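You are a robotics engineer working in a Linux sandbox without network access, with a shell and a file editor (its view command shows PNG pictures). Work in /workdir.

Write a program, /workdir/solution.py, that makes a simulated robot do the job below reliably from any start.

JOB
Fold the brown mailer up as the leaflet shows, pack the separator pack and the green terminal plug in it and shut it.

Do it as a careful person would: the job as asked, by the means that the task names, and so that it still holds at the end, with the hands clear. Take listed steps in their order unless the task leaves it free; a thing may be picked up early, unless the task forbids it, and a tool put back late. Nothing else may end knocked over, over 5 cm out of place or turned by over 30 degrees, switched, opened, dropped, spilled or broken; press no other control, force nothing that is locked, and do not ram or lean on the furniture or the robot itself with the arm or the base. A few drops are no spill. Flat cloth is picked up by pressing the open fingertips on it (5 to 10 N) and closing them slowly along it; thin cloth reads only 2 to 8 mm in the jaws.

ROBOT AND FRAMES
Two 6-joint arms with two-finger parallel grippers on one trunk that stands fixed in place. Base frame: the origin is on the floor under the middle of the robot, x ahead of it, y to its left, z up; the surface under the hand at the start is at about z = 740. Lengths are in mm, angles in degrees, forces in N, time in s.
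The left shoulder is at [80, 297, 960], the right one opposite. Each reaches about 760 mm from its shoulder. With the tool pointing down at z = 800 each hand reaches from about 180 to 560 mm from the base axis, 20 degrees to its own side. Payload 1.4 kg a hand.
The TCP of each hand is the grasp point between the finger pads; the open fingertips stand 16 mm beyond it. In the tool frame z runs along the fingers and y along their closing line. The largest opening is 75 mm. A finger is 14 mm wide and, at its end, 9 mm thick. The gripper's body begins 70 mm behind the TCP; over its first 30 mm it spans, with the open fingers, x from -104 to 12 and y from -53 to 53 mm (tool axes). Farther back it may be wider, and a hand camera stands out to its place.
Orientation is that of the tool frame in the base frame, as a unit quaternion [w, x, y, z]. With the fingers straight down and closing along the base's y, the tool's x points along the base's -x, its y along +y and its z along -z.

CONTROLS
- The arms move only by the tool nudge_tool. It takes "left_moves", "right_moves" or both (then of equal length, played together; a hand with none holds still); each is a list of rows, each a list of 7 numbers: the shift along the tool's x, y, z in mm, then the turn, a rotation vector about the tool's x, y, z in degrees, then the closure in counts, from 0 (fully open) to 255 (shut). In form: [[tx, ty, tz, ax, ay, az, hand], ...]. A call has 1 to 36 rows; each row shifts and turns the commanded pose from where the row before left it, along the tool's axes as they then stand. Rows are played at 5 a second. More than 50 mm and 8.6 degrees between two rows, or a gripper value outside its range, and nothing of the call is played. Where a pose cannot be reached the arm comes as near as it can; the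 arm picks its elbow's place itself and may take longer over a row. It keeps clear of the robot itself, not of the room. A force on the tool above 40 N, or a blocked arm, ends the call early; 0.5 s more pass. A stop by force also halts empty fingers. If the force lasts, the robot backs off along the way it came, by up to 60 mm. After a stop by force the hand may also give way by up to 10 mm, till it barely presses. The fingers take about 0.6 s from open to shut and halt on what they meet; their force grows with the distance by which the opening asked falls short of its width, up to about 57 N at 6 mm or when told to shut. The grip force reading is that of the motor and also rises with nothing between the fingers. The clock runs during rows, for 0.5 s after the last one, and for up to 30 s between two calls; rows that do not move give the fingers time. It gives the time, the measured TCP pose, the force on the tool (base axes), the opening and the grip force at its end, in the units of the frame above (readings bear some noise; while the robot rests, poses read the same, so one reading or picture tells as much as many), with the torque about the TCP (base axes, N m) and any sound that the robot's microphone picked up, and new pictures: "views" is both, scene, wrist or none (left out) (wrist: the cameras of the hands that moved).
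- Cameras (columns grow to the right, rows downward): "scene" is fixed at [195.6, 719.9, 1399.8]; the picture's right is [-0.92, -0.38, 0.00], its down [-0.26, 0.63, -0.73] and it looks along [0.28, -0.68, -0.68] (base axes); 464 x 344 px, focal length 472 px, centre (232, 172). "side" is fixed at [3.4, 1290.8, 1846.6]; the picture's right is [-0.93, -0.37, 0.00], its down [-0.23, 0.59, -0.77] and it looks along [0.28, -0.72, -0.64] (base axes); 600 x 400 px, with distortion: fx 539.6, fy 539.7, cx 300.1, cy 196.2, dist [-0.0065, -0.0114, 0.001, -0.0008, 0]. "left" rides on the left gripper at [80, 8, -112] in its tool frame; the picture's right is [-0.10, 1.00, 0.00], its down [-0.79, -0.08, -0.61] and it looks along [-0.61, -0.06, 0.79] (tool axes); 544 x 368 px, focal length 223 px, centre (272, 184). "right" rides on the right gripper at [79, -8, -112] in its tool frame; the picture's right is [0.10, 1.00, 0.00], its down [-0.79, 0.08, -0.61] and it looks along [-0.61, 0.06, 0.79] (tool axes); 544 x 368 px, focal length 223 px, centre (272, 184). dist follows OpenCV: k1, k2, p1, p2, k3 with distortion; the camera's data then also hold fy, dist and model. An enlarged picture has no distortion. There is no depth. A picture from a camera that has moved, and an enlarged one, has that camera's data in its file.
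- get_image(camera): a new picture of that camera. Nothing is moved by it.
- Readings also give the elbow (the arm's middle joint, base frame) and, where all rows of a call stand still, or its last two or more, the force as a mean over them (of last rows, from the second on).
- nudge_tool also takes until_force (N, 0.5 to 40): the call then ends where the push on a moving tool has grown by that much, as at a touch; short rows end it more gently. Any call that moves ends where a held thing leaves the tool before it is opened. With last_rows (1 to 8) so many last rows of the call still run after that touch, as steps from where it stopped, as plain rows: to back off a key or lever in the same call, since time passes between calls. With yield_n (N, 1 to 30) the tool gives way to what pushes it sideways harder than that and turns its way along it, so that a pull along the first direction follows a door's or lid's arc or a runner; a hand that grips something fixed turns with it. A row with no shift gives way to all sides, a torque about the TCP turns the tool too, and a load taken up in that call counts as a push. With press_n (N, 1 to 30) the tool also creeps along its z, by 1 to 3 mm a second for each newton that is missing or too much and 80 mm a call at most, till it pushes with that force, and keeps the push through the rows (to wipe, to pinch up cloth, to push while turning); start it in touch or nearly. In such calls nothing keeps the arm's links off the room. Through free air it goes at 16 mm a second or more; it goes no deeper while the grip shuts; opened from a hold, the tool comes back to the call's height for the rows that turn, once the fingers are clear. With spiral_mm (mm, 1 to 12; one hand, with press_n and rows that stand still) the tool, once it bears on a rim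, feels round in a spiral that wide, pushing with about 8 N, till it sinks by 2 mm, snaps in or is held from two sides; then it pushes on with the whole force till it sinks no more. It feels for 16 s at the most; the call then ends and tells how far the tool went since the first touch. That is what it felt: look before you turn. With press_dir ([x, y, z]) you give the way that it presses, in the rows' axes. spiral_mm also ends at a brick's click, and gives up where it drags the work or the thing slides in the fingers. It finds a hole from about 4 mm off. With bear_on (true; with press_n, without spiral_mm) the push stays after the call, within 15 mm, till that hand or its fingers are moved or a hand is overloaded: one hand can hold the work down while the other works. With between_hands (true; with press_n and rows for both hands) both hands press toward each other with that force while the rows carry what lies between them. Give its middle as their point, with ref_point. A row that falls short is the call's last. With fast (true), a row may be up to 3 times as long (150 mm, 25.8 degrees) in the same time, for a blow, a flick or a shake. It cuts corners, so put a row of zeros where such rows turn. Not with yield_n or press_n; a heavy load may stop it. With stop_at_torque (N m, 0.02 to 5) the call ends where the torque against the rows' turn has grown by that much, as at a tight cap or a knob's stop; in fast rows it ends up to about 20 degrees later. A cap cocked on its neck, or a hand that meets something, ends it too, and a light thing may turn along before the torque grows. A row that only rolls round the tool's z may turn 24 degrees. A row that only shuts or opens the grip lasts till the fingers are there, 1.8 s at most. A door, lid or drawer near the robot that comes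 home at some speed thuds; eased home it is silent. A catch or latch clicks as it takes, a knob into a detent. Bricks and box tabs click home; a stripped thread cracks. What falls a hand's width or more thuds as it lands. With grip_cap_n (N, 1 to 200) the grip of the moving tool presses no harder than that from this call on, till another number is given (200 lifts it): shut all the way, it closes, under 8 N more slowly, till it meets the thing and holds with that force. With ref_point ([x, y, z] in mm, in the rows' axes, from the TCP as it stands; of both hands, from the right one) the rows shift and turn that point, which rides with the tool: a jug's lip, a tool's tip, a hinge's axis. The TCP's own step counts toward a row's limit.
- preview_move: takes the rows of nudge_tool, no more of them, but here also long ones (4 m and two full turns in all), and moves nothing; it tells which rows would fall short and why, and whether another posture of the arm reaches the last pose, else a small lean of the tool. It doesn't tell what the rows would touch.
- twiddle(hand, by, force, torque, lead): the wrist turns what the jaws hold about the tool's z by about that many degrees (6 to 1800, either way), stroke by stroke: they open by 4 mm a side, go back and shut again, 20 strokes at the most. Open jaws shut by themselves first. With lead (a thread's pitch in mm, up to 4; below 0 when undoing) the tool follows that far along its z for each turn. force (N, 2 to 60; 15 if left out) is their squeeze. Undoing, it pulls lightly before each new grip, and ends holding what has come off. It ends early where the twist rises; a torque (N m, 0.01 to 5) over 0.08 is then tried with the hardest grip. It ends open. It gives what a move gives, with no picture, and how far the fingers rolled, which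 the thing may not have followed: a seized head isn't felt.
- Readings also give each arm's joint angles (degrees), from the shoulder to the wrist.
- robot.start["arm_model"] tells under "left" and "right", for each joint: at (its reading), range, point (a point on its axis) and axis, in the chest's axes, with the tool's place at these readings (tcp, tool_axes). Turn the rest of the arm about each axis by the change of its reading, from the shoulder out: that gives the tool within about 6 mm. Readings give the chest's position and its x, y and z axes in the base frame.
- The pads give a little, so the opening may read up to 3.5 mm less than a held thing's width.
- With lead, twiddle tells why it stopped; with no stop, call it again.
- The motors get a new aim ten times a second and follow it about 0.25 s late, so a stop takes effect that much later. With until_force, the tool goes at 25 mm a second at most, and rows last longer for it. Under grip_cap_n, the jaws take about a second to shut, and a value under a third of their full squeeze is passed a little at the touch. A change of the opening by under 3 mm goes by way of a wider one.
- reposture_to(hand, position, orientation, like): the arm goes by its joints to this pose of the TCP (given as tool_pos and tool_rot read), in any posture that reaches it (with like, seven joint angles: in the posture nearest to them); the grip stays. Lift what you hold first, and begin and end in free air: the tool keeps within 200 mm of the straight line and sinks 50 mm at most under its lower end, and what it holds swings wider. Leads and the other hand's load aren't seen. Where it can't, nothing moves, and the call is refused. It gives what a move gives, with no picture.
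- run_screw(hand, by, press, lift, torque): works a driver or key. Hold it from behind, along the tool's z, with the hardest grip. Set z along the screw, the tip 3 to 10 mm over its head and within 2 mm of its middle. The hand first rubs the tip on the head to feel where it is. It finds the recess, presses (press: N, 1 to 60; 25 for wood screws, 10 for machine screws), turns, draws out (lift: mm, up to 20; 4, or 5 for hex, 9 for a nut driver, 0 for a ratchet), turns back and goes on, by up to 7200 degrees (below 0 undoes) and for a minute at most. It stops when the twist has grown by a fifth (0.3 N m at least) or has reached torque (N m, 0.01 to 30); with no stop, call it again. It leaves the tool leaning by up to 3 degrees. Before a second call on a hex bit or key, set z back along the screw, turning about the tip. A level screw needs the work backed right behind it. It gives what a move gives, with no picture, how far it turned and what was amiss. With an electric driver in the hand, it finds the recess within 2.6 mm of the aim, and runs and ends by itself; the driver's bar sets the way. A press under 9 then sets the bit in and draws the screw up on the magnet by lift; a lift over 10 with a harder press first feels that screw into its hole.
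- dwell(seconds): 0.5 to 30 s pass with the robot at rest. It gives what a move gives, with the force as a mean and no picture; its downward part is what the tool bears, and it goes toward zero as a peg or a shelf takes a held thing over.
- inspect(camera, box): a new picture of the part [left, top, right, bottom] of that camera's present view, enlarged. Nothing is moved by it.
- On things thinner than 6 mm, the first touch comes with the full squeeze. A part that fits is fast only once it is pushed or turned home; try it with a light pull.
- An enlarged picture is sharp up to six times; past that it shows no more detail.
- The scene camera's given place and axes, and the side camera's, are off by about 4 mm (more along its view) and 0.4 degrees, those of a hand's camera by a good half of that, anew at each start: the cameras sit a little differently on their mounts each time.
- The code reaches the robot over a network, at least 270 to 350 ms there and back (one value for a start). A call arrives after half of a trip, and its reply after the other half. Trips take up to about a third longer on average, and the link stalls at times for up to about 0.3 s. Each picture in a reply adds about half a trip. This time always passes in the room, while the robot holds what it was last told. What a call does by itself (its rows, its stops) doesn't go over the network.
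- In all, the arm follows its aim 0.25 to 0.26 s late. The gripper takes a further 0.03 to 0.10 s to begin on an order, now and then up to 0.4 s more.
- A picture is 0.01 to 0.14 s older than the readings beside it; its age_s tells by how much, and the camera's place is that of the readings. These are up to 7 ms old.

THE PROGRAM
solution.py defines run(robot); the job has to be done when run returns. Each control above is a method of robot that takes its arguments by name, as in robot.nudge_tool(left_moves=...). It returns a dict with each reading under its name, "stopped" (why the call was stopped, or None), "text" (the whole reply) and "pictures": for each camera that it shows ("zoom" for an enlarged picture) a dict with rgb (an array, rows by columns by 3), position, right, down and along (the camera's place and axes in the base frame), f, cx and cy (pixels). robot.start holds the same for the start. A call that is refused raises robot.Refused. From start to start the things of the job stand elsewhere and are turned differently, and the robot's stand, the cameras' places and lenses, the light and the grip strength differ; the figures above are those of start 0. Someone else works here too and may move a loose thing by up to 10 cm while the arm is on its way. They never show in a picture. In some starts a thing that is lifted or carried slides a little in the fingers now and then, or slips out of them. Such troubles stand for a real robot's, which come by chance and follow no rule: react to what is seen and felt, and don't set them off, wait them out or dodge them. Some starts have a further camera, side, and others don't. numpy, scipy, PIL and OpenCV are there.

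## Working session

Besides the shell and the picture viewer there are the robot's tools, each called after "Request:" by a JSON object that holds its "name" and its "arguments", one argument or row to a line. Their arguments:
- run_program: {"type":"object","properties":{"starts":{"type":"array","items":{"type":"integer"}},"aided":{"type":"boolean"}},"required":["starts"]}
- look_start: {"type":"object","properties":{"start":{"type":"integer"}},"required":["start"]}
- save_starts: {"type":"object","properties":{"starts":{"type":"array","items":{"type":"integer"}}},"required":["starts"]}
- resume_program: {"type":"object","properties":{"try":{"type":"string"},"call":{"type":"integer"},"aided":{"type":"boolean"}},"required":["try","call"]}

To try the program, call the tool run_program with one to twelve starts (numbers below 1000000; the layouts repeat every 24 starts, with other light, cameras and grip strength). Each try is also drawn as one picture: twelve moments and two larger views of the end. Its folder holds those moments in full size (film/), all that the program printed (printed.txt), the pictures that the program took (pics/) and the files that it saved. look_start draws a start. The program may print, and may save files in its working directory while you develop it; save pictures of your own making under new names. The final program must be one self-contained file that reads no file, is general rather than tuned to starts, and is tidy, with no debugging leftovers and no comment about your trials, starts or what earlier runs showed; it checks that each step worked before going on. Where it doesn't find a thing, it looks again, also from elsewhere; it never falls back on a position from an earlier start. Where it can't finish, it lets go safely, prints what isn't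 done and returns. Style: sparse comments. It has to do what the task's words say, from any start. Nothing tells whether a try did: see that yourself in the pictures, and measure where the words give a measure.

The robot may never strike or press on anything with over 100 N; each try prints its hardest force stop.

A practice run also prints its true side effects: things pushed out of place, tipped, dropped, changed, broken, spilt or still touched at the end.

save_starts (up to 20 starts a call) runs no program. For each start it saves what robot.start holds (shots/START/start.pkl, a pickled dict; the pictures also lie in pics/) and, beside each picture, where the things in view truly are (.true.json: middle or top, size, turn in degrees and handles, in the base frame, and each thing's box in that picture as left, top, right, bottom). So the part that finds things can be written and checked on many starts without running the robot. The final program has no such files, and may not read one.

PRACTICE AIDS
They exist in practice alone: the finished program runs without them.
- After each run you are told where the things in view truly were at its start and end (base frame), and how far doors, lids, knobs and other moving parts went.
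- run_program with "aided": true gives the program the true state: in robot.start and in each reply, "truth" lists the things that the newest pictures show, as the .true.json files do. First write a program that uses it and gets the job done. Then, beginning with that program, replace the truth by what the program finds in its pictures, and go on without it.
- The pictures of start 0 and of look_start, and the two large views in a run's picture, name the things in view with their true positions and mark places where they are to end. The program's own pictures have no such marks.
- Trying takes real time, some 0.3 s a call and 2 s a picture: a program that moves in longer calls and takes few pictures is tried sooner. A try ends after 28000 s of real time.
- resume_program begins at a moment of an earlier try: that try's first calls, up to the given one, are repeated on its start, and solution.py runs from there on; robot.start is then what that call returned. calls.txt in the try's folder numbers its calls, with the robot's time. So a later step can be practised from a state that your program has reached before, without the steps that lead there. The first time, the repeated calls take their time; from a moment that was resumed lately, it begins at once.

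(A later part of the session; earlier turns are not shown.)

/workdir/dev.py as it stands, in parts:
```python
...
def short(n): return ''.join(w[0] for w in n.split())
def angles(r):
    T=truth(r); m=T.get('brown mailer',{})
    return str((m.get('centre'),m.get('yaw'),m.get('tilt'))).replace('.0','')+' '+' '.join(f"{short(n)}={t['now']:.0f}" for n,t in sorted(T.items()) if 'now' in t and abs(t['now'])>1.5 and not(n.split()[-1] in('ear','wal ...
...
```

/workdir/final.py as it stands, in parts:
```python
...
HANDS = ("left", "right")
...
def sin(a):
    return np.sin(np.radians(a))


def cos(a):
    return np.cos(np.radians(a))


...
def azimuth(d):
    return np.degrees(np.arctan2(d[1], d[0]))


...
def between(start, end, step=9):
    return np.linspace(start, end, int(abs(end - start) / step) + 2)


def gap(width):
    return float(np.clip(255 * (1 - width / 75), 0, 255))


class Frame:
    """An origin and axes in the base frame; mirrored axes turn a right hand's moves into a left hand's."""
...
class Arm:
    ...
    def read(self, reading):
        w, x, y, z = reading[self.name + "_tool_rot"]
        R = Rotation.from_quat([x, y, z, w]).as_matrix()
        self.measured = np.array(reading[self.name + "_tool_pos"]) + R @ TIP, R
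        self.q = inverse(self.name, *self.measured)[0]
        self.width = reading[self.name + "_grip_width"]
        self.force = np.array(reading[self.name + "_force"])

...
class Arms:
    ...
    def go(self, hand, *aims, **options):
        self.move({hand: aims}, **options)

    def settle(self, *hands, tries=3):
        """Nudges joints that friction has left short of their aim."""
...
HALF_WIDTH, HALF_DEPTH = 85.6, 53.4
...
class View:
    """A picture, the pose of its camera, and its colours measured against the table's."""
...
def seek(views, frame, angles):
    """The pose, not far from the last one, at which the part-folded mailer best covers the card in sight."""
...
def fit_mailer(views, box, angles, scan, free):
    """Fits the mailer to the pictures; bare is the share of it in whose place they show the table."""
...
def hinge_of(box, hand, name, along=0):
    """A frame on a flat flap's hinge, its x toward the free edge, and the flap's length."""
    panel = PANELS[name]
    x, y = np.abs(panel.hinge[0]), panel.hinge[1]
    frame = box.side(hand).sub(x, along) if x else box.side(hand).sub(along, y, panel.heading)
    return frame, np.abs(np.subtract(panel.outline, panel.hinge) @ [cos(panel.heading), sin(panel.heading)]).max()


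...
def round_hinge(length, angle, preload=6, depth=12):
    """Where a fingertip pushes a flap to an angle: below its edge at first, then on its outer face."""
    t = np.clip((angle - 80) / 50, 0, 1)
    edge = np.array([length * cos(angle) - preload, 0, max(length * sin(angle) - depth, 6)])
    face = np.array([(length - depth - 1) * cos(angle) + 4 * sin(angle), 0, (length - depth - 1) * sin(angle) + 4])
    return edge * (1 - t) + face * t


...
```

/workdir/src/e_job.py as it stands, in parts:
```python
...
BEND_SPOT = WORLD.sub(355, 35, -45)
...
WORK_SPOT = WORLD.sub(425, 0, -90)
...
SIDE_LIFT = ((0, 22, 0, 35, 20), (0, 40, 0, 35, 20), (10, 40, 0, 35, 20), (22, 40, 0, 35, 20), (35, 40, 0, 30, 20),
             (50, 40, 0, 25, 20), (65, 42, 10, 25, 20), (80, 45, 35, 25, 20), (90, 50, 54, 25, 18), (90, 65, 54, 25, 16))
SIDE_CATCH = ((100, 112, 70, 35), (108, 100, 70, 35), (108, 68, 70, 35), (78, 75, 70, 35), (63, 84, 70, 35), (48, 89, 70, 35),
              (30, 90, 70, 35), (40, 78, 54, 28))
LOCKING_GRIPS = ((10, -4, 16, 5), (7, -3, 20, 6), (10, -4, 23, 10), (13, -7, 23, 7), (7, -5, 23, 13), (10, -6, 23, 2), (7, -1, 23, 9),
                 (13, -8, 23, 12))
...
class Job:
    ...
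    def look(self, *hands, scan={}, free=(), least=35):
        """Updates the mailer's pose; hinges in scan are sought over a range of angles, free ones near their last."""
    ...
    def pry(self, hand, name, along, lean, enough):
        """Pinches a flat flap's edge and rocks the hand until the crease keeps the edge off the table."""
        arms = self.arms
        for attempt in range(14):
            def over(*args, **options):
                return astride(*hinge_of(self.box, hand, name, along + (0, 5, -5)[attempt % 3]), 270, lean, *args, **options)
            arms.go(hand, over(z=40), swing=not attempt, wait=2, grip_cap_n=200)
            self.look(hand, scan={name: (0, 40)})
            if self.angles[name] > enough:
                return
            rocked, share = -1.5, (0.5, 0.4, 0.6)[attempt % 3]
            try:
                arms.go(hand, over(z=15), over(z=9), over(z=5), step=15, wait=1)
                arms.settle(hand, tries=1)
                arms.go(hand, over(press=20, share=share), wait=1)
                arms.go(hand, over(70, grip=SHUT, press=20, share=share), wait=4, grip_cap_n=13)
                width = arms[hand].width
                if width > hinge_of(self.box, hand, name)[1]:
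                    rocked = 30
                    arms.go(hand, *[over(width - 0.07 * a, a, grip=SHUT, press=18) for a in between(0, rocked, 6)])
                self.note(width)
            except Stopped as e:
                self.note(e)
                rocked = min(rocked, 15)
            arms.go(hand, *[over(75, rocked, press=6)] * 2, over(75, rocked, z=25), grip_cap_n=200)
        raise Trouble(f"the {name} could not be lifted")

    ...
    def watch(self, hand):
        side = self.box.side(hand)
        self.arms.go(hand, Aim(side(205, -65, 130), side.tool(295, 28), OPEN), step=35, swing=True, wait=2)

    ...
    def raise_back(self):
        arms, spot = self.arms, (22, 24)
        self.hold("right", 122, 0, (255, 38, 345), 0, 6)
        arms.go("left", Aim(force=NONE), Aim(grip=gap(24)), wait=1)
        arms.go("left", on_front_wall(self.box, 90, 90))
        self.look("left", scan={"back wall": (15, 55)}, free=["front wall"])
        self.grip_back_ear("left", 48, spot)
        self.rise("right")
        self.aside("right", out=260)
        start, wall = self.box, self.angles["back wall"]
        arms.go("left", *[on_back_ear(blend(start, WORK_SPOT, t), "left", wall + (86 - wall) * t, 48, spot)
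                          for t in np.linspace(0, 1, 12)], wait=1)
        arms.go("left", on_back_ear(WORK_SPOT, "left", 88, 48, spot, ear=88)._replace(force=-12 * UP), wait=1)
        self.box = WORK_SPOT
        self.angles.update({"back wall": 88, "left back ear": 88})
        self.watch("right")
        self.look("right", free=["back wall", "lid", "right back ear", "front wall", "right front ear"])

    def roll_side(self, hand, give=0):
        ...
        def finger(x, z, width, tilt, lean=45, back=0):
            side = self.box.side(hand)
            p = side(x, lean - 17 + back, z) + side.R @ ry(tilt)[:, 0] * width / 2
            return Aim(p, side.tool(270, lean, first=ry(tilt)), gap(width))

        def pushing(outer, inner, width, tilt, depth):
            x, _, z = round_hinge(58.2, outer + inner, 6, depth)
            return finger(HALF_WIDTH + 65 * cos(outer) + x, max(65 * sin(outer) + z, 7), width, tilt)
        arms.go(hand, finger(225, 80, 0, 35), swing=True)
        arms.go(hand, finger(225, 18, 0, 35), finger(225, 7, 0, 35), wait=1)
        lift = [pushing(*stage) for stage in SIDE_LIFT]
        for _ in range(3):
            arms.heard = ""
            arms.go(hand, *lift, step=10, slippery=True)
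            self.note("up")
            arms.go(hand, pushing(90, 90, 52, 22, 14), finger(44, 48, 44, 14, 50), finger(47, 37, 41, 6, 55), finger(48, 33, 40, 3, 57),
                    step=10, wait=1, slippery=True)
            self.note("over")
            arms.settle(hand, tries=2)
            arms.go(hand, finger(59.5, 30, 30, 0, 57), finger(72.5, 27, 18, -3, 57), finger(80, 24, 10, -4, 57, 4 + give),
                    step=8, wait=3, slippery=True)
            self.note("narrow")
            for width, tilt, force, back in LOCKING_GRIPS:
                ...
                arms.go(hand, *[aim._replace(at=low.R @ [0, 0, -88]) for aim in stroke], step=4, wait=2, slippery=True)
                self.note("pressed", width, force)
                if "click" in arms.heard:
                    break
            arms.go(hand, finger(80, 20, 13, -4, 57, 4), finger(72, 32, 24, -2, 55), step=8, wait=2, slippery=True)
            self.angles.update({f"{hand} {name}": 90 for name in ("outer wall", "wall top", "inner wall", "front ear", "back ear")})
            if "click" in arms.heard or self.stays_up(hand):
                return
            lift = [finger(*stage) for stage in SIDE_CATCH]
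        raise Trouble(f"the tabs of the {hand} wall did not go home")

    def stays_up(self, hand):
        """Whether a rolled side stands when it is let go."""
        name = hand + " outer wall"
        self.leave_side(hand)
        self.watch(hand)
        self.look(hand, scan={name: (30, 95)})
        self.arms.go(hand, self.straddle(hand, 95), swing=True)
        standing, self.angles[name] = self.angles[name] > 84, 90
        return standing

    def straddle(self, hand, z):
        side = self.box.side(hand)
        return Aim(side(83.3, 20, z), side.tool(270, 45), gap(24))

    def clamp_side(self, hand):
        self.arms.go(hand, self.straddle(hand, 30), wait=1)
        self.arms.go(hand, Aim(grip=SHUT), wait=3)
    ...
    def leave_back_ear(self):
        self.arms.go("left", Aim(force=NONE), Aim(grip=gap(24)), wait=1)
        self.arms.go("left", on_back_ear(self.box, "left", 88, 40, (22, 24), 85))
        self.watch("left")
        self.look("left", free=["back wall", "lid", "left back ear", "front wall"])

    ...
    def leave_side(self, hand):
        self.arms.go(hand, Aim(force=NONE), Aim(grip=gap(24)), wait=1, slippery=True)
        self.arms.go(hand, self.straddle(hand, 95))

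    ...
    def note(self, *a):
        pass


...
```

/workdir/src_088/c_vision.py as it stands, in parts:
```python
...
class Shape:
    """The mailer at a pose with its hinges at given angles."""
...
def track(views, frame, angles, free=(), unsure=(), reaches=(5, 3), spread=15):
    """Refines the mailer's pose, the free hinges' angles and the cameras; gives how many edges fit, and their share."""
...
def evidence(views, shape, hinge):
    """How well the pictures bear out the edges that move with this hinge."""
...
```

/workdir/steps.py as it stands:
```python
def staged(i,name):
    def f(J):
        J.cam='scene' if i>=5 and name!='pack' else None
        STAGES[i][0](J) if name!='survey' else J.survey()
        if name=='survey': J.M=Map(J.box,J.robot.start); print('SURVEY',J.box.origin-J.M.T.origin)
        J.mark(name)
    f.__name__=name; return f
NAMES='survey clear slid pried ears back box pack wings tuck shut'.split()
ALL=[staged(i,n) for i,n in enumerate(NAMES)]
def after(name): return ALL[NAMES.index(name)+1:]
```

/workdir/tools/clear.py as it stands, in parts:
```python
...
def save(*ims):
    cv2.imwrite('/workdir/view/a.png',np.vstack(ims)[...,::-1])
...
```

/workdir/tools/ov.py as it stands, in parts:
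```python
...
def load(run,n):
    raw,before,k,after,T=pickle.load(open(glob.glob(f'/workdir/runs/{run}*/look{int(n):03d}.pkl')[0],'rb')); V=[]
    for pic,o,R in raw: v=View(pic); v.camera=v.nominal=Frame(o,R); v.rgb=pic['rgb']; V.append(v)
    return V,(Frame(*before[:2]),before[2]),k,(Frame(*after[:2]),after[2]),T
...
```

View /tmp/m.png

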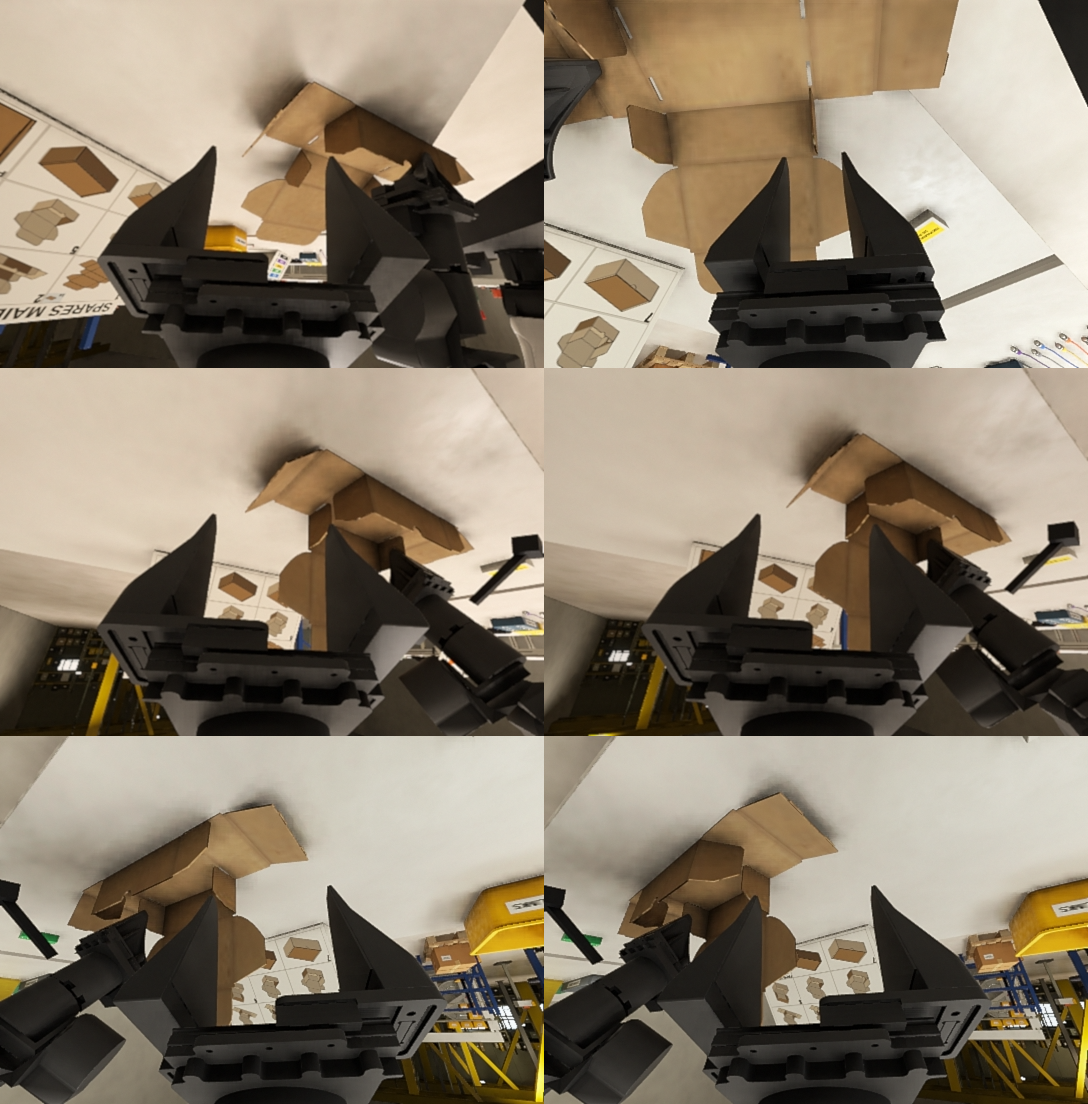

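```bash
cd /workdir && sed -n 1,330p src/c_vision.py | sed -n 1,215p
```

```text
# ---------------------------------------------------------------- seeing

class View:
    """A picture, the pose of its camera, and its colours measured against the table's."""

    def __init__(self, picture, arm=None):
        self.f, self.centre = picture["f"], np.array([picture["cx"], picture["cy"]]) - 0.5
        self.camera = Frame(picture["position"], np.array([picture[k] for k in ("right", "down", "along")]).T)
        self.size = np.array(picture["rgb"].shape[1::-1])
        r, g, b = np.log(cv2.GaussianBlur(picture["rgb"].astype(np.float32), (0, 0), 0.7) + 10).transpose(2, 0, 1)
        light, warm, green = (r + g + b) / 3, r - b, g - (r + b) / 2
        bright = light > np.percentile(light, 70)
        table = bright & (warm <= np.percentile(warm[bright], 40))
        self.light, self.warm, self.green = (c - np.median(c[table]) for c in (light, warm, green))
        self.card = (self.warm > 0.27) & (self.green < 0.12 + 0.15 * self.warm)
        self.bare = (np.abs(self.warm) < 0.2) & (self.light > -0.7)
        if arm:
            p, R = arm.measured
            self.hand, self.q, self.terms = arm.name, arm.q, error_terms(arm.name, arm.q)
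            self.mount = Frame((self.camera.origin - p) @ R, R.T @ self.camera.R)
            self.camera = self.placed(arm.errors, arm.camera_error)
        self.nominal = self.camera

    def placed(self, errors, camera_error):
        p, R = forward(self.hand, self.q + (errors * self.terms).sum(0))[:2]
        return Frame(p + R @ (self.mount.origin + camera_error[:3]), R @ rot(camera_error[3:]) @ self.mount.R)

    def project(self, points, camera=None):
        d = (camera or self.camera).local(points)
        return d[..., :2] / np.maximum(d[..., 2:], 1) * self.f + self.centre

    def rays(self, pixels):
        return np.c_[(pixels - self.centre) / self.f, np.ones(len(pixels))] @ self.camera.R.T

    def shows(self, pixels):
        return ((pixels >= 2) & (pixels < self.size - 3)).all(-1)

    def sample(self, image, pixels):
        return map_coordinates(image.astype(np.float32), [pixels[..., 1], pixels[..., 0]], order=1, mode="nearest")


def edge_samples():
    """Points along the panels' edges and along the slots and slits: owner, place, tangent, whether in a slit."""
    samples, names = [], list(PANELS)
    for i, panel in enumerate(PANELS.values()):
        corners = np.array([(x, y, 0) for x, y in panel.outline])
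        for a, b in zip(corners, np.roll(corners, -1, 0)):
            length = np.linalg.norm(b - a)
            for t in np.linspace(0, 1, int(length / 4) + 2)[1:-1] if length > 7 else ():
                p = a + (b - a) * t
                if abs(p[0]) < 208 or not 15 < abs(p[1]) < 41:
                    samples.append((i, p, (b - a) / length, False))
    for hand, s in SIDE.items():
        for end, k in (("front", -1), ("back", 1)):
            samples += [(0, (s * 81.2, k * y, 0), (0, 1, 0), True) for y in range(21, 37, 3)]
            samples += [(names.index(f"{hand} {end} ear"), (s * x, k * 54.7, 0), (1, 0, 0), True) for x in range(90, 128, 4)]
    return map(np.array, zip(*samples))


def panel_masks():
    masks = np.zeros((len(PANELS), 600, 600), np.uint8)
    for mask, panel in zip(masks, PANELS.values()):
        cv2.fillPoly(mask, [np.round((np.array(panel.outline) + 300) * 16).astype(np.int32)], 1, shift=4)
    return masks.astype(bool)


def face_samples():
    owner, y, x = np.nonzero([cv2.erode(mask.astype(np.uint8), np.ones((7, 7)))[5::10, 5::10] for mask in MASKS])
    return owner, np.c_[10 * x - 295, 10 * y - 295, 0 * x]


MASKS = panel_masks()
EDGE_OWNER, EDGE_POINTS, EDGE_TANGENTS, EDGE_SLIT = edge_samples()
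FACE_OWNER, FACE_POINTS = face_samples()
INNER, OUTLINE, SLIT = range(3)


class Shape:
    """The mailer at a pose with its hinges at given angles."""

    def __init__(self, frame, angles):
        frames = unfold(frame, angles)
        self.origins, self.axes = (np.array([getattr(frames[n], k) for n in PANELS]) for k in ("origin", "R"))
        self.points = self.origins[EDGE_OWNER] + np.einsum("nij,nj->ni", self.axes[EDGE_OWNER], EDGE_POINTS)

    def faces(self):
        return self.origins[FACE_OWNER] + np.einsum("nij,nj->ni", self.axes[FACE_OWNER], FACE_POINTS)

    def hit(self, view, pixels):
        """The nearest panel at each pixel, or -1."""
        start = np.einsum("pi,pij->pj", view.camera.origin - self.origins, self.axes)[:, None]
        way = view.rays(pixels) @ self.axes
        depth = -start[..., 2] / np.where(way[..., 2] == 0, 1e-9, way[..., 2])
        x, y = np.clip(start[..., :2] + way[..., :2] * depth[..., None] + 300.5, 0, 599).astype(int).transpose(2, 0, 1)
        depth = np.where(MASKS[np.arange(len(PANELS))[:, None], y, x] & (depth > 0), depth, np.inf)
        return np.where(np.isfinite(depth.min(0)), depth.argmin(0), -1)

    def edges(self, view):
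        """The edge samples in sight: their numbers, pixels, outward normals and kinds."""
        pixels = view.project(self.points)
        along = view.project(self.points + np.einsum("nij,nj->ni", self.axes[EDGE_OWNER], EDGE_TANGENTS)) - pixels
        normals = along[:, ::-1] * [1, -1] / (np.linalg.norm(along, axis=1, keepdims=True) + 1e-9)
        ahead, behind = (self.hit(view, pixels + s * normals) for s in (2.5, -2.5))
        normals[ahead == EDGE_OWNER] *= -1
        beyond = np.where(ahead == EDGE_OWNER, behind, ahead)
        far = self.hit(view, pixels + 5 * normals)
        level = np.abs((self.axes[beyond, :, 2] * self.axes[EDGE_OWNER, :, 2]).sum(1))
        outline = (beyond < 0) & (far < 0)
        edge = ((ahead == EDGE_OWNER) != (behind == EDGE_OWNER)) & (outline | (beyond >= 0) & (level < 0.85))
        slit = ((ahead == EDGE_OWNER) | (behind == EDGE_OWNER)) & (beyond >= 0) & (level > 0.998)
        seen = np.where(EDGE_SLIT, slit, edge) & view.shows(pixels)
        return np.flatnonzero(seen), pixels[seen], normals[seen], np.where(EDGE_SLIT, SLIT, outline)[seen]


def find_edges(view, pixels, normals, kinds, reach):
    """Looks along each normal for the edge; gives its offset in pixels and its strength, 1 for a plain one."""
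    s = np.arange(-reach - 4.5, reach + 4.6, 0.5)
    line = pixels[:, None] + normals[:, None] * s[:, None]
    light, warm = view.sample(view.light, line), view.sample(view.warm, line)
    inside, outside, tone = np.s_[:, 4:-14], np.s_[:, 14:-4], warm + light / 2
    rise, fade = light[outside] - light[inside], warm[inside] - warm[outside]
    on_table = (light[outside] > -1) & (rise > 0) & (warm[inside] > 0.27) & (warm[outside] < 0.3)
    on_card = np.minimum(warm[inside], warm[outside]) > 0.27
    banks = np.minimum(tone[:, :-18], tone[:, 18:])
    dip = (banks - tone[:, 9:-9]) * (np.minimum(warm[:, :-18], warm[:, 18:]) > 0.27)
    strength = np.choose(kinds[:, None], [np.abs(rise) * on_card / 0.12, np.clip(fade, 0, 0.5) * on_table / 0.2, dip / 0.1])
    rows, best = np.arange(len(pixels)), np.argmax(strength * (1 - 0.3 * np.abs(s[9:-9]) / max(reach, 3)), 1)
    window = rows[:, None], best[:, None] + np.arange(18)
    step = np.diff(light)[window] * np.where(kinds == OUTLINE, 1, np.sign(rise[rows, best]))[:, None] * (np.abs(np.arange(18) - 8.5) < 5)
    hollow = banks[rows, best, None] - (tone[:, 1:] + tone[:, :-1])[window] / 2
    weight = np.maximum(np.where(kinds[:, None] == SLIT, hollow, step), 0) ** 2 + 1e-9
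    return (weight * (s[window[1]] + 0.25)).sum(1) / weight.sum(1), strength[rows, best]


def carried_by(hinges):
    """Which edge samples move with any of these hinges."""
    moving = set(hinges)
    for name, panel in PANELS.items():
        if panel.parent in moving:
            moving.add(name)
    return np.array([name in moving for name in PANELS])[EDGE_OWNER]


def match(view, shape, reach, unsure=()):
    numbers, pixels, normals, kinds = shape.edges(view)
    offset, strength = find_edges(view, pixels, normals, kinds, reach)
    found = (strength > 1) & ~carried_by(unsure)[numbers] & ((kinds != INNER) | (reach < 6))
    return numbers[found], (pixels + normals * offset[:, None])[found], normals[found]


def misfit(view, shape, matched, camera=None):
    numbers, pixels, normals = matched
    return ((view.project(shape.points[numbers], camera) - pixels) * normals).sum(1)


def find_blank(views):
    """The flat blank's frame, from a plan of the table that all views add to."""
    cell = 4
    x, y = np.meshgrid(np.arange(-100, 900, cell), np.arange(-560, 560, cell))
    grid = np.dstack([x, y, np.full(x.shape, TABLE)])
    plan, seen = np.zeros(x.shape, np.float32), np.ones(x.shape, np.float32)
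    for view in views:
        pixels = view.project(grid)
        vote = view.sample(view.card.astype(np.float32) - view.bare, pixels) * view.shows(pixels)
        plan, seen = plan + vote, seen + np.abs(vote)
    blank = MASKS.any(0).astype(np.uint8)
    stencil = 2 * blank.astype(np.float32) - cv2.dilate(blank, np.ones((45, 45)))
    stencil = cv2.resize(stencil, None, fx=1 / cell, fy=1 / cell, interpolation=cv2.INTER_AREA)
    middle, best = 300 / cell - 0.5, (-np.inf,)
    for turn in range(-180, 180, 4):
        turned = cv2.warpAffine(stencil, cv2.getRotationMatrix2D((middle, middle), -turn, 1), stencil.shape)
        _, score, _, (i, j) = cv2.minMaxLoc(cv2.matchTemplate(plan / seen, turned, cv2.TM_CCORR))
        best = max(best, (score, x[0, i] + middle * cell, y[j, 0] + middle * cell, turn))
    return WORLD.sub(*best[1:])


def cover(views, points):
    """At how many of these points the pictures show card, and at how many bare table."""
    counts = 0
    for view in views:
        pixels = view.project(points)
        counts += np.array([(view.sample(mask, pixels) * view.shows(pixels)).sum(-1) for mask in (view.card, view.bare)])
    return counts


def seek(views, frame, angles):
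    """The pose, not far from the last one, at which the part-folded mailer best covers the card in sight."""
    points = frame.local(Shape(frame, angles).faces()[::4])
    for reach in (160, 25):
        shifts = np.linspace(-reach, reach, 17)
        poses = [frame.sub(*pose) for pose in product(shifts, shifts, shifts[::2] / 3)]
        card, bare = cover(views, np.array([pose.origin + points @ pose.R.T for pose in poses]))
        frame = poses[np.argmax(card - bare)]
    return frame


def moved(frame, x):
    return Frame(frame.origin + x[:3], rot(x[3:6]) @ frame.R)


def refine(residuals, x, scale, rounds=2):
    """Robust least squares from x, with x itself as the residuals of the prior; gives the covariance too."""
    for _ in range(rounds):
        r = residuals(x)
        J = np.array([residuals(x + d) - r for d in np.eye(len(x)) * 1e-3]).T * 1e3
        step = np.zeros(len(x))
        for _ in range(5):
            weighted = J.T / (1 + ((r + J @ step) / scale) ** 2)
            covariance = np.linalg.inv(weighted @ J + np.eye(len(x)))
            step = -covariance @ (weighted @ r + x)
        x = x + step
    return x, covariance
```

```bash
cd /workdir && sed -n 280,345p src/c_vision.py; cat src/d_skills.py | sed -n 1,60p; cat runs/090_start93/pics/596_right.json
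```

```text
        matches = [match(view, Shape(*state(x)), reach, unsure) for view in views]
        x = refine(residuals, x, reach / 8)[0]
        for view, camera in zip(views, cameras(x)):
            view.camera = camera
    close = np.abs(residuals(x)) < 0.7
    return *state(x), int(close.sum()), close.mean() if len(close) else 0


def evidence(views, shape, hinge):
    """How well the pictures bear out the edges that move with this hinge."""
    wanted, score = carried_by([hinge]), 0
    for view in views:
        numbers, pixels, normals, kinds = shape.edges(view)
        hand = view.sample(view.warm + view.light, pixels - 3 * normals) < -0.9
        keep = wanted[numbers] & (kinds != SLIT) & ~hand
        offset, strength = find_edges(view, pixels[keep], normals[keep], kinds[keep], 1.5)
        score += (np.clip(strength / 1.6, 0, 1) * (np.abs(offset) < 2) - 0.4).sum()
    return score


Fit = namedtuple("Fit", "count share bare box angles")


def fit_mailer(views, box, angles, scan, free):
    """Fits the mailer to the pictures; bare is the share of it in whose place they show the table."""
    box, angles, *_ = track(views, box, angles, unsure=list(scan), reaches=(14, 8, 5))
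    for name, (low, high) in scan.items():
        angles[name] = max(between(low, high, 2.5), key=lambda a: evidence(views, Shape(box, {**angles, name: a}), name))
    box, angles, count, share = track(views, box, angles, [*scan, *free])
    card, bare = cover(views, Shape(box, angles).faces())
    return Fit(count, share, (bare + 1) / (card + bare + 1), box, angles)

# ---------------------------------------------------------------- folding moves

def hinge_of(box, hand, name, along=0):
    """A frame on a flat flap's hinge, its x toward the free edge, and the flap's length."""
    panel = PANELS[name]
    x, y = np.abs(panel.hinge[0]), panel.hinge[1]
    frame = box.side(hand).sub(x, along) if x else box.side(hand).sub(along, y, panel.heading)
    return frame, np.abs(np.subtract(panel.outline, panel.hinge) @ [cos(panel.heading), sin(panel.heading)]).max()


def astride(hinge, length, camera, lean, width=75, rocked=-1.5, z=1, grip=OPEN, press=0, share=0.1):
    """An open hand over a flat flap: the far finger pins the card behind the hinge, the near one is at the edge."""
    tilt = ry(-rocked)
    p = hinge(length + 2.5 - 75, 0, z) + hinge.R @ tilt @ [width / 2, 0, 5.5 * sin(lean)]
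    return Aim(p, hinge.tool(camera, lean, first=tilt), grip, -press * UP, (share - 0.5) * width * hinge.R @ tilt[:, 0])


def round_hinge(length, angle, preload=6, depth=12):
    """Where a fingertip pushes a flap to an angle: below its edge at first, then on its outer face."""
    t = np.clip((angle - 80) / 50, 0, 1)
    edge = np.array([length * cos(angle) - preload, 0, max(length * sin(angle) - depth, 6)])
    face = np.array([(length - depth - 1) * cos(angle) + 4 * sin(angle), 0, (length - depth - 1) * sin(angle) + 4])
    return edge * (1 - t) + face * t


def sweep(hinge, length, start, end, preload=6):
    return [Aim(hinge(*round_hinge(length, a, preload))) for a in between(start, end)]


def edgewise(flap, x, y, heading, camera, out=0):
    """A hand that pinches a flap, its tips at a point of the flat outline; it comes from a heading, its camera to one side."""
    along, across = (flap.R @ [cos(a), sin(a), 0] for a in (heading, heading + 90 * camera))
    return Aim(flap(x, y, 0) + out * along, np.array([across, np.cross(-along, across), -along]).T)


def on_back_ear(box, hand, wall, slant, spot, out=0, ear=90):
    """The tips lie at a spot up the wall and out from it; with no slant the hand stands square to the wall."""
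    flap = unfold(box.side(hand), {"back wall": wall, "right back ear": ear})["right back ear"]
    return edgewise(flap, 83.4 + spot[1], HALF_DEPTH + spot[0], slant, -1, out)


def on_front_wall(box, wall, out=0, spot=(-51, 24)):
    return edgewise(unfold(box, {"front wall": wall})["front wall"], spot[0], -HALF_DEPTH - spot[1], 270, -1, out)


def on_lid(box, hand, angles, out=0, panel="lid", spot=(40, 203)):
    return edgewise(unfold(box.side(hand), angles)[panel], *spot, 45, -1, out)


def posed(angles, lid, tuck=0):
    """The angles with the lid at a tilt from upright, whatever the back wall's."""
    return {**angles, "lid": lid + 90 - angles["back wall"], "tuck flap": tuck}


def on_tuck(box, angles, off=0):
    """The shut fingers' tip on the tuck's outer face."""
    flap, lean = unfold(box, angles)["tuck flap"], 42
    slant = angles["back wall"] + angles["lid"] + angles["tuck flap"] - 180 - lean
    return Aim(flap(0, 218 + 33, -off - CARD / 2 - 5.5 * abs(sin(slant))), box.tool(270, lean), SHUT)
{"position": [242.3, -256.3, 943.6], "right": [-0.4918, 0.8698, -0.0402], "down": [0.3329, 0.2305, 0.9144], "along": [0.8046, 0.4363, -0.4029], "f": 222.9, "cx": 272.0, "cy": 184.0, "age_s": 0.017}
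```

```bash
cd /workdir && cat > /tmp/f.py <<'E'
import os,json; os.chdir('/workdir'); exec(open('dev.py').read())
from PIL import Image
def view(f):
    d=json.load(open(f+'.json')); d={k:np.array(v) if isinstance(v,list) else v for k,v in d.items()}; d['rgb']=np.array(Image.open(f+'.png').convert('RGB')); return View(d)
A={'back wall':87,'front wall':88,'right back ear':92,'left back ear':90,'right front ear':90,'right inner wall':20,'left inner wall':20}
for f in('596_right','635_right'):
    v=view('runs/090_start93/pics/'+f); box=seek([v],WORK_SPOT,A)
    fit=fit_mailer([v],box,dict(A),{'right inner wall':(0,110)},['back wall','lid','front wall'])
    fit=fit_mailer([v],fit.box,dict(fit.angles),{'right inner wall':(0,110),'right front ear':(40,120)},['back wall','lid','front wall'])
    print(f,fit[:3],fit.box.origin,azimuth(fit.box.R[:,0]),{short(k):round(a) for k,a in fit.angles.items()})
for f in ('566_right','557_right','549_right'):
    B={'back wall':31,'front wall':90,'right back ear':95,'left back ear':95,'right front ear':90*(f>'55'),'right inner wall':20,'left inner wall':20}
    if f<'55': B['back wall']=43
    v=view('runs/090_start93/pics/'+f); box=seek([v],BEND_SPOT,B)
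    fit=fit_mailer([v],box,dict(B),{'right inner wall':(0,110)},['back wall','front wall'])
    print(f,fit[:3],fit.box.origin,azimuth(fit.box.R[:,0]),{short(k):round(a) for k,a in fit.angles.items()})
E
python3 /tmp/f.py; for d in runs/08[2-9]*/log.txt; do n=$(grep -n "MARK back" $d | cut -d: -f1); [ -n "$n" ] && echo $(basename $(dirname $d)) $(sed -n "$((n-1))p" $d | grep -o "[lr]iw=[0-9]*") '|' $(grep "^ *up" $d | grep -o " [lr]iw=[0-9]* [lr]wt=[0-9]*" | head -2); done | column -c 200
```

```text
596_right (157, np.float64(0.6254980079681275), np.float32(0.008753666)) [459.2  31.4 740. ] -105.48029958822019 {'bw': 96, 'fw': 94, 'rbe': 92, 'lbe': 90, 'rfe': 56, 'riw': 46, 'liw': 20, 'l': -21}
635_right (96, np.float64(0.5714285714285714), np.float32(0.022932954)) [489.3  38.4 740. ] -126.62324846466925 {'bw': 88, 'fw': 94, 'rbe': 92, 'lbe': 90, 'rfe': 109, 'riw': 42, 'liw': 20, 'l': 2}
566_right (357, np.float64(0.8947368421052632), np.float32(0.024647657)) [350.3  51.6 740. ] -46.34765309309384 {'bw': 31, 'fw': 90, 'rbe': 95, 'lbe': 95, 'rfe': 90, 'riw': 60, 'liw': 20}
557_right (345, np.float64(0.8868894601542416), np.float32(0.002260212)) [348.7  54.3 740. ] -46.86953333406613 {'bw': 31, 'fw': 90, 'rbe': 95, 'lbe': 95, 'rfe': 90, 'riw': 44, 'liw': 20}
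549_right (380, np.float64(0.8407079646017699), np.float32(0.0014695524)) [352.6  57.6 740. ] -45.914337620821065 {'bw': 43, 'fw': 88, 'rbe': 95, 'lbe': 95, 'rfe': 0, 'riw': 44, 'liw': 20}bash: column: command not found
```

```bash
cd /workdir && python3 - <<'E'
from PIL import Image
fs=['390_right','405_right','419_right','434_right','437_right','466_right','484_right','502_left','510_right']
ims=[Image.open(f'runs/090_start93/pics/{f}.png').resize((408,276)) for f in fs]
w,h=ims[0].size
o=Image.new('RGB',(w*3,h*3))
for i,m in enumerate(ims): o.paste(m,((i%3)*w,(i//3)*h))
o.save('/tmp/m.png')
E
for d in runs/08[2-9]*/log.txt; do n=$(grep -n "MARK back" $d | cut -d: -f1); [ -n "$n" ] && echo -n $(basename $(dirname $d) | sed s/_start/:/) $(sed -n "$((n-1))p" $d | grep -o "[lr]iw=[0-9]*" | cut -d= -f2) '> ' $(grep "^ *up" $d | grep -o " riw=[0-9]* rwt=[0-9]*" | head -1| tr -d 'a-z=') ' ;'; done
```

```text
082:27 20 20 >  43 9  ;082:28 20 22 >  45 10  ;082:29 17 21 >   ;082:30 21 17 >  42 10  ;082:32 21 23 >   ;082:34 22 16 >  42 9  ;082:36 16 16 >  41 11  ;082:39 21 20 >  44 9  ;082:41 18 23 >  46 10  ;082:42 21 22 >  45 9  ;082:44 24 21 >  43 10  ;082:46 20 23 >  50 10  ;084:37 20 21 >  42 9  ;084:41 22 20 >  47 9  ;084:48 15 20 >  40 9  ;084:49 20 24 >  94 86  ;084:50 23 18 >  44 11  ;084:55 21 17 >  39 12  ;084:57 20 20 >  45 10  ;084:62 19 21 >  43 10  ;084:64 22 18 >  43 10  ;084:67 21 22 >  44 9  ;084:71 23 20 >  44 9  ;087:11 17 22 >  47 9  ;087:36 22 17 >  41 11  ;087:59 17 16 >  43 10  ;087:83 20 22 >  45 9  ;088:108 21 16 >  40 10  ;088:109 20 20 >  42 9  ;088:110 18 21 >  44 8  ;088:111 19 19 >  46 10  ;088:112 16 16 >  42 10  ;088:113 20 20 >  46 10  ;088:114 21 20 >  45 9  ;088:115 20 24 >   ;088:116 20 21 >  44 10  ;088:117 20 20 >  50 9  ;088:118 21 20 >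   ;088:119 18 20 >  44 9  ;089:110 20 21 >  51 13  ;089:114 20 20 >  51 13  ;089:37 19 20 >  48 13  ;089:62 19 21 >  50 13  ;
```

View /tmp/m.png

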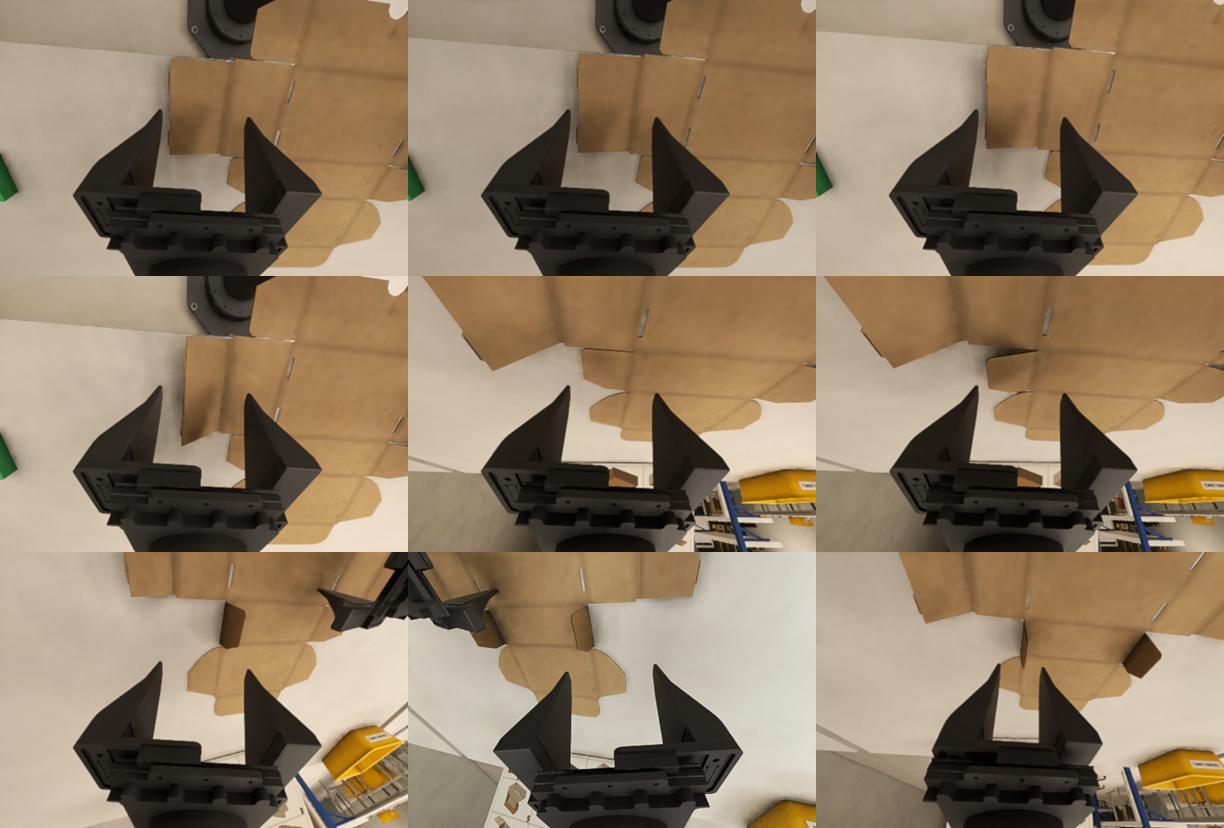

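```bash
cd /workdir && cp -r src src_090 && python3 - <<'E'
p='src/e_job.py'; s=open(p).read()
# pry
old=s[s.index("            rocked, share = -1.5, (0.5"):s.index("                self.note(width)")]
new='''            rocked, share, length = -1.5, (0.5, 0.4, 0.6)[attempt % 3], hinge_of(self.box, hand, name)[1]
            try:
                arms.go(hand, over(z=15), over(z=9), over(z=5), step=15, wait=1)
                arms.settle(hand, tries=1)
                arms.go(hand, over(press=20, share=share), wait=1)
                arms.go(hand, over(70, grip=gap(length - 12), press=20, share=share), wait=4, grip_cap_n=13)
                width = arms[hand].width
                if width > length:
                    rocked = 30
                    arms.go(hand, *[over(width - 0.07 * a, a, grip=gap(length - 12), press=18) for a in between(0, rocked, 6)])
'''
s=s.replace(old,new)
s=s.replace('''            self.look(hand, scan={name: (0, 40)})
''','''            self.look(hand, scan={name: (0, 55)})
''')
old=s[s.index('        def pushing(outer, inner, width, tilt, depth):'):s.index('            self.note("up")')]
new='''        def pushing(outer, inner, width, tilt, depth):
            x, _, z = round_hinge(58.2, outer + inner, 6, depth)
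            return finger(HALF_WIDTH + 65 * cos(outer) + x, max(65 * sin(outer) + z, 7), width, tilt)
        for _ in range(3):
            arms.heard, extra = "", max(self.angles[hand + " inner wall"] - 25, 0)
            if self.angles.get(hand + " outer wall", 0) < 20:
                arms.go(hand, finger(225, 80, 0, 35), swing=True)
                arms.go(hand, finger(225, 18, 0, 35), finger(225, 7, 0, 35), wait=1)
                lift = [pushing(outer, min(inner + 1.3 * extra, 88), *hold, depth + extra / 4) for outer, inner, *hold, depth in SIDE_LIFT]
            else:
                arms.go(hand, self.straddle(hand, 95), swing=True)
                lift = [finger(*stage) for stage in SIDE_CATCH]
            arms.go(hand, *lift, step=10, slippery=True)
'''
s=s.replace(old,new)
s=s.replace('''            lift = [finger(*stage) for stage in SIDE_CATCH]
        raise''','''        raise''')
old=s[s.index('    def stays_up(self, hand):'):s.index('    def straddle(self, hand, z):')]
new='''    def stays_up(self, hand):
        """Whether a rolled side stands when it is let go."""
        names = [f"{hand} {name}" for name in ("outer wall", "wall top", "inner wall")]
        self.leave_side(hand)
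        self.watch(hand)
        views = self.views(hand)
        box = track(views, self.box, self.angles, unsure=names, reaches=(14, 8, 5))[0]
        states = [{**self.angles, **dict(zip(names, state))} for state in SIDE_STATES]
        self.angles = max(states, key=lambda angles: evidence(views, Shape(box, angles), names[0]))
        self.look(hand, free=["back wall"])
        standing = self.angles[names[0]] > 84
        if standing:
            self.arms.go(hand, self.straddle(hand, 95), swing=True)
        return standing

'''
s=s.replace(old,new)
s=s.replace("LOCKING_GRIPS = (","SIDE_STATES = ((90, 86, 94), *product(range(36, 70, 3), (26,), (68, 76, 84)), *product((0,), (0,), range(10, 100, 3)))\nLOCKING_GRIPS = (")
s=s.replace('''self.look("right", free=["back wall", "lid", "right back ear", "front wall", "right front ear"])''','''self.look("right", scan={"right inner wall": (10, 75)}, free=["back wall", "lid", "right back ear", "front wall", "right front ear"])''')
s=s.replace('''self.look("left", free=["back wall", "lid", "left back ear", "front wall"])''','''self.look("left", scan={"left inner wall": (10, 75)}, free=["back wall", "lid", "left back ear", "front wall"])''')
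open(p,'w').write(s)
E
sed -n 215,280p src/c_vision.py; cat tools/relook.py 2>/dev/null | head -30; ls tools
```

```text
def resect(view, shape):
    """Where the camera must be to see the shape as it does, and how firmly each direction is known."""
    start, x, spread = view.camera, np.zeros(6), 30
    for reach in (30, 20, 12, 6, 4, 3):
        matched = match(view, shape, reach)
        x, covariance = refine(lambda x: misfit(view, shape, matched, moved(start, x * spread)), x, reach / 6)
        view.camera = moved(start, x * spread)
    close = np.abs(misfit(view, shape, matched)) < 1
    found, view.camera = view.camera, start
    return (found, covariance * spread ** 2 * 0.6) if close.sum() > max(45, 0.7 * len(close)) else None


def calibrate(arms, views, blank):
    """Fits the joints' errors, the cameras' mounts and the blank's pose to views of the flat blank."""
    spread = np.r_[[3.0] * 6, [1.0] * 6, [2.0] * 6, [2.0] * 3, [0.25] * 3]
    floor, sights = np.diag([0.7, 0.7, 0.7, 0.2, 0.2, 0.2]) ** 2, []
    for view in views:
        found = resect(view, Shape(blank, {}))
        if found:
            sights.append((view, found[0], np.linalg.cholesky(np.linalg.inv(found[1] + floor)).T))

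    def unpack(x):
        parts = {h: (p[:18].reshape(3, 6), p[18:]) for h, p in zip(HANDS, x[3:].reshape(2, -1) * spread)}
        return blank.sub(*x[:3] * 30), parts

    def residuals(x):
        frame, parts = unpack(x)
        out = np.zeros((len(sights), 6))
        for row, (view, seen, weight) in zip(out, sights):
            camera = view.placed(*parts[view.hand])
            row[:] = weight @ np.r_[blank(*frame.local(camera.origin)) - seen.origin, unrot(blank.R @ frame.R.T @ camera.R @ seen.R.T)]
        return out.ravel()

    x = np.zeros(3 + 2 * len(spread))
    for scale in (50, 10, 4):
        x = refine(residuals, x, scale, 1)[0]
    frame, parts = unpack(x)
    for hand, (errors, camera_error) in parts.items():
        arms[hand].recalibrate(errors, camera_error)
    for view in views:
        view.camera = view.nominal = view.placed(*parts[view.hand])
    good = np.linalg.norm(residuals(x).reshape(-1, 6), axis=1) < 7
    return frame, {h: int(sum(ok and s[0].hand == h for ok, s in zip(good, sights))) for h in HANDS}


def track(views, frame, angles, free=(), unsure=(), reaches=(5, 3), spread=15):
    """Refines the mailer's pose, the free hinges' angles and the cameras; gives how many edges fit, and their share."""
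    x = np.zeros(3 + len(free) + 6 * len(views))
    starts = [view.nominal for view in views]

    def state(x):
        turned = {name: angles.get(name, 0) + 10 * a for name, a in zip(free, x[3:])}
        return frame.sub(*x[:3] * [spread, spread, spread / 2]), {**angles, **turned}

    def cameras(x):
        for start, e in zip(starts, x[3 + len(free):].reshape(-1, 6)):
            Q, arm = rot(0.4 * e[3:]), 130 * start.R[:, 2]
            yield Frame(start.origin + 1.2 * e[:3] + arm - Q @ arm, Q @ start.R)

    def residuals(x):
        shape = Shape(*state(x))
        return np.concatenate([misfit(view, shape, m, c) for view, m, c in zip(views, matches, cameras(x))]) / 2

    for reach in reaches:
        matches = [match(view, Shape(*state(x)), reach, unsure) for view in views]
armchk.py
bar.py
build.py
calib0.py
calib1.py
clear.py
dry.py
gaps.py
geo.py
last.sh
lay.py
lg.sh
marg.py
margins.py
mont.py
opt.py
ov.py
quick.py
reach.py
rolls.py
seqs.py
sheet.py
sq.py
stiff.py
top.py
unused.py
```

```bash
cd /workdir && cat > tools/side_test.py <<'E'
import os,json,time; os.chdir('/workdir'); exec(open('dev.py').read())
def load(f):
    raw,before,k,after,T=pickle.load(open(f,'rb')); V=[]
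    for pic,o,R in raw:
        v=View(pic); v.camera=v.nominal=Frame(o,R); V.append(v)
    return V,Frame(*before[:2]),dict(before[2]),k,after,T
def classify(V,box,angles,hand):
    names=[f"{hand} {n}" for n in ("outer wall","wall top","inner wall")]
    angles={**angles,**{n:90 for n in names}}
    box=track(V,box,angles,unsure=names,reaches=(14,8,5))[0]
    sc=[evidence(V,Shape(box,{**angles,**dict(zip(names,s))}),names[0]) for s in SIDE_STATES]
    k=[0,1+int(np.argmax(sc[1:37])),37+int(np.argmax(sc[37:]))]
    return SIDE_STATES[int(np.argmax(sc))],[round(float(sc[i])) for i in k]
out=[]
for d in sorted(glob.glob('runs/08[89]*/')):
    row=[]
    for f in sorted(glob.glob(d+'look*.pkl')):
        V,box,A,k,after,T=load(f); fr=k.get('free',()); sc=k.get('scan',{})
        for h in HANDS:
            tr=[round(T[n]['now']) if n in T else None for n in [f"{h} {n}" for n in ("outer wall","wall top","inner wall")]]
            if list(fr)[:3]==['back wall','lid',h+' back ear']:
                fit=fit_mailer(V,box,dict(A),{h+' inner wall':(10,75)},fr)
                row.append(f"{h[0]} in {fit.angles[h+' inner wall']:.0f}/{tr[2]} d{np.linalg.norm(fit.box.origin-after[0]):.1f} {classify(V,Frame(*after[:2]),after[2],h)}")
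            if h+' outer wall' in sc: row.append(f"LEAN {h[0]} {tr} {classify(V,box,A,h)}")
        if list(fr)==['back wall','lid'] and len(V)==1 and A.get('left outer wall',0)>80 and not any('LOCK' in r for r in row):
            row.append(f"LOCK {classify(V,box,A,'left')}")
    print(d[5:-1].replace('_start',':'),' | '.join(row).replace(', ',','))
E
python3 tools/side_test.py
```

```text
088:108 r in 13/16 d0.2 ((0,0,13),[16,-8,29]) | l in 22/21 d0.1 ((0,0,22),[-2,-2,27]) | LOCK ((90,86,94),[59,7,-10])
088:109 r in 21/20 d0.3 ((0,0,22),[9,-8,25]) | l in 22/20 d0.4 ((0,0,22),[7,0,26]) | LOCK ((90,86,94),[50,6,-8])
088:110 r in 19/21 d0.1 ((0,0,19),[17,-4,32]) | l in 18/18 d0.0 ((0,0,19),[7,-4,24]) | LOCK ((90,86,94),[53,13,-9])
088:111 r in 17/19 d0.1 ((0,0,19),[14,-7,31]) | l in 20/19 d0.1 ((0,0,19),[7,-5,26]) | LOCK ((90,86,94),[46,12,-10])
088:112 r in 15/16 d0.2 ((0,0,16),[16,-6,28]) | l in 17/16 d0.0 ((0,0,19),[4,-2,28]) | LOCK ((90,86,94),[17,12,-9])
088:113 r in 16/20 d0.2 ((0,0,19),[8,-7,27]) | l in 21/20 d0.1 ((0,0,22),[9,-5,26]) | LOCK ((90,86,94),[56,5,-10])
088:114 r in 17/20 d0.3 ((0,0,19),[7,-5,30]) | LEAN r [None,34,75] ((51,26,76),[-22,21,-26])
088:115 r in 24/24 d0.2 ((0,0,22),[15,-4,31]) | l in 23/20 d0.3 ((0,0,22),[6,-7,36]) | LOCK ((90,86,94),[35,15,-10])
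088:116 r in 23/21 d0.4 ((0,0,34),[15,-6,35]) | l in 23/20 d0.7 ((0,0,22),[6,-6,34]) | LOCK ((90,86,94),[15,7,-9])
088:117 r in 17/20 d0.1 ((0,0,34),[14,-9,26]) | l in 23/20 d0.9 ((0,0,22),[7,-11,36]) | LOCK ((90,86,94),[23,11,-10])
088:118 r in 21/20 d0.1 ((0,0,34),[14,-4,35]) | l in 24/21 d1.0 ((0,0,22),[11,-7,34]) | LOCK ((90,86,94),[17,3,-9])
088:119 r in 20/20 d0.1 ((0,0,19),[8,-11,29]) | l in 20/18 d0.1 ((0,0,19),[14,-6,26]) | LOCK ((90,86,94),[57,7,-10])
089:110 r in 20/21 d0.2 ((0,0,22),[12,-3,30]) | LEAN r [None,25,76] ((48,26,76),[-23,20,-22]) | l in 17/20 d0.1 ((0,0,19),[10,-6,25]) | LEAN l [None,26,76] ((51,26,76),[-14,31,-26]) | LOCK ((90,86,94),[49,6,-9])
089:114 r in 16/20 d0.2 ((0,0,19),[14,-4,28]) | LEAN r [None,26,76] ((51,26,76),[-20,22,-20]) | l in 14/20 d0.4 ((0,0,19),[0,-6,20]) | LEAN l [None,25,76] ((51,26,76),[-24,26,-20]) | LOCK ((90,86,94),[50,-2,-8])
089:37 r in 21/20 d0.1 ((0,0,19),[13,-8,29]) | LEAN r [None,26,75] ((51,26,76),[-25,24,-21]) | l in 21/19 d0.1 ((0,0,22),[10,-8,33]) | LEAN l [None,25,78] ((48,26,76),[-1,29,-30]) | LEAN l [None,35,77] ((42,26,76),[-12,23,-13]) | LOCK ((90,86,94),[5,1,-5])
089:62 r in 20/21 d0.0 ((0,0,19),[14,-2,34]) | LEAN r [None,28,76] ((51,26,76),[-18,26,-24]) | l in 20/19 d0.2 ((0,0,19),[5,-2,30]) | LEAN l [None,26,76] ((51,26,76),[2,40,-28]) | LOCK ((90,86,94),[42,14,-11])
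```

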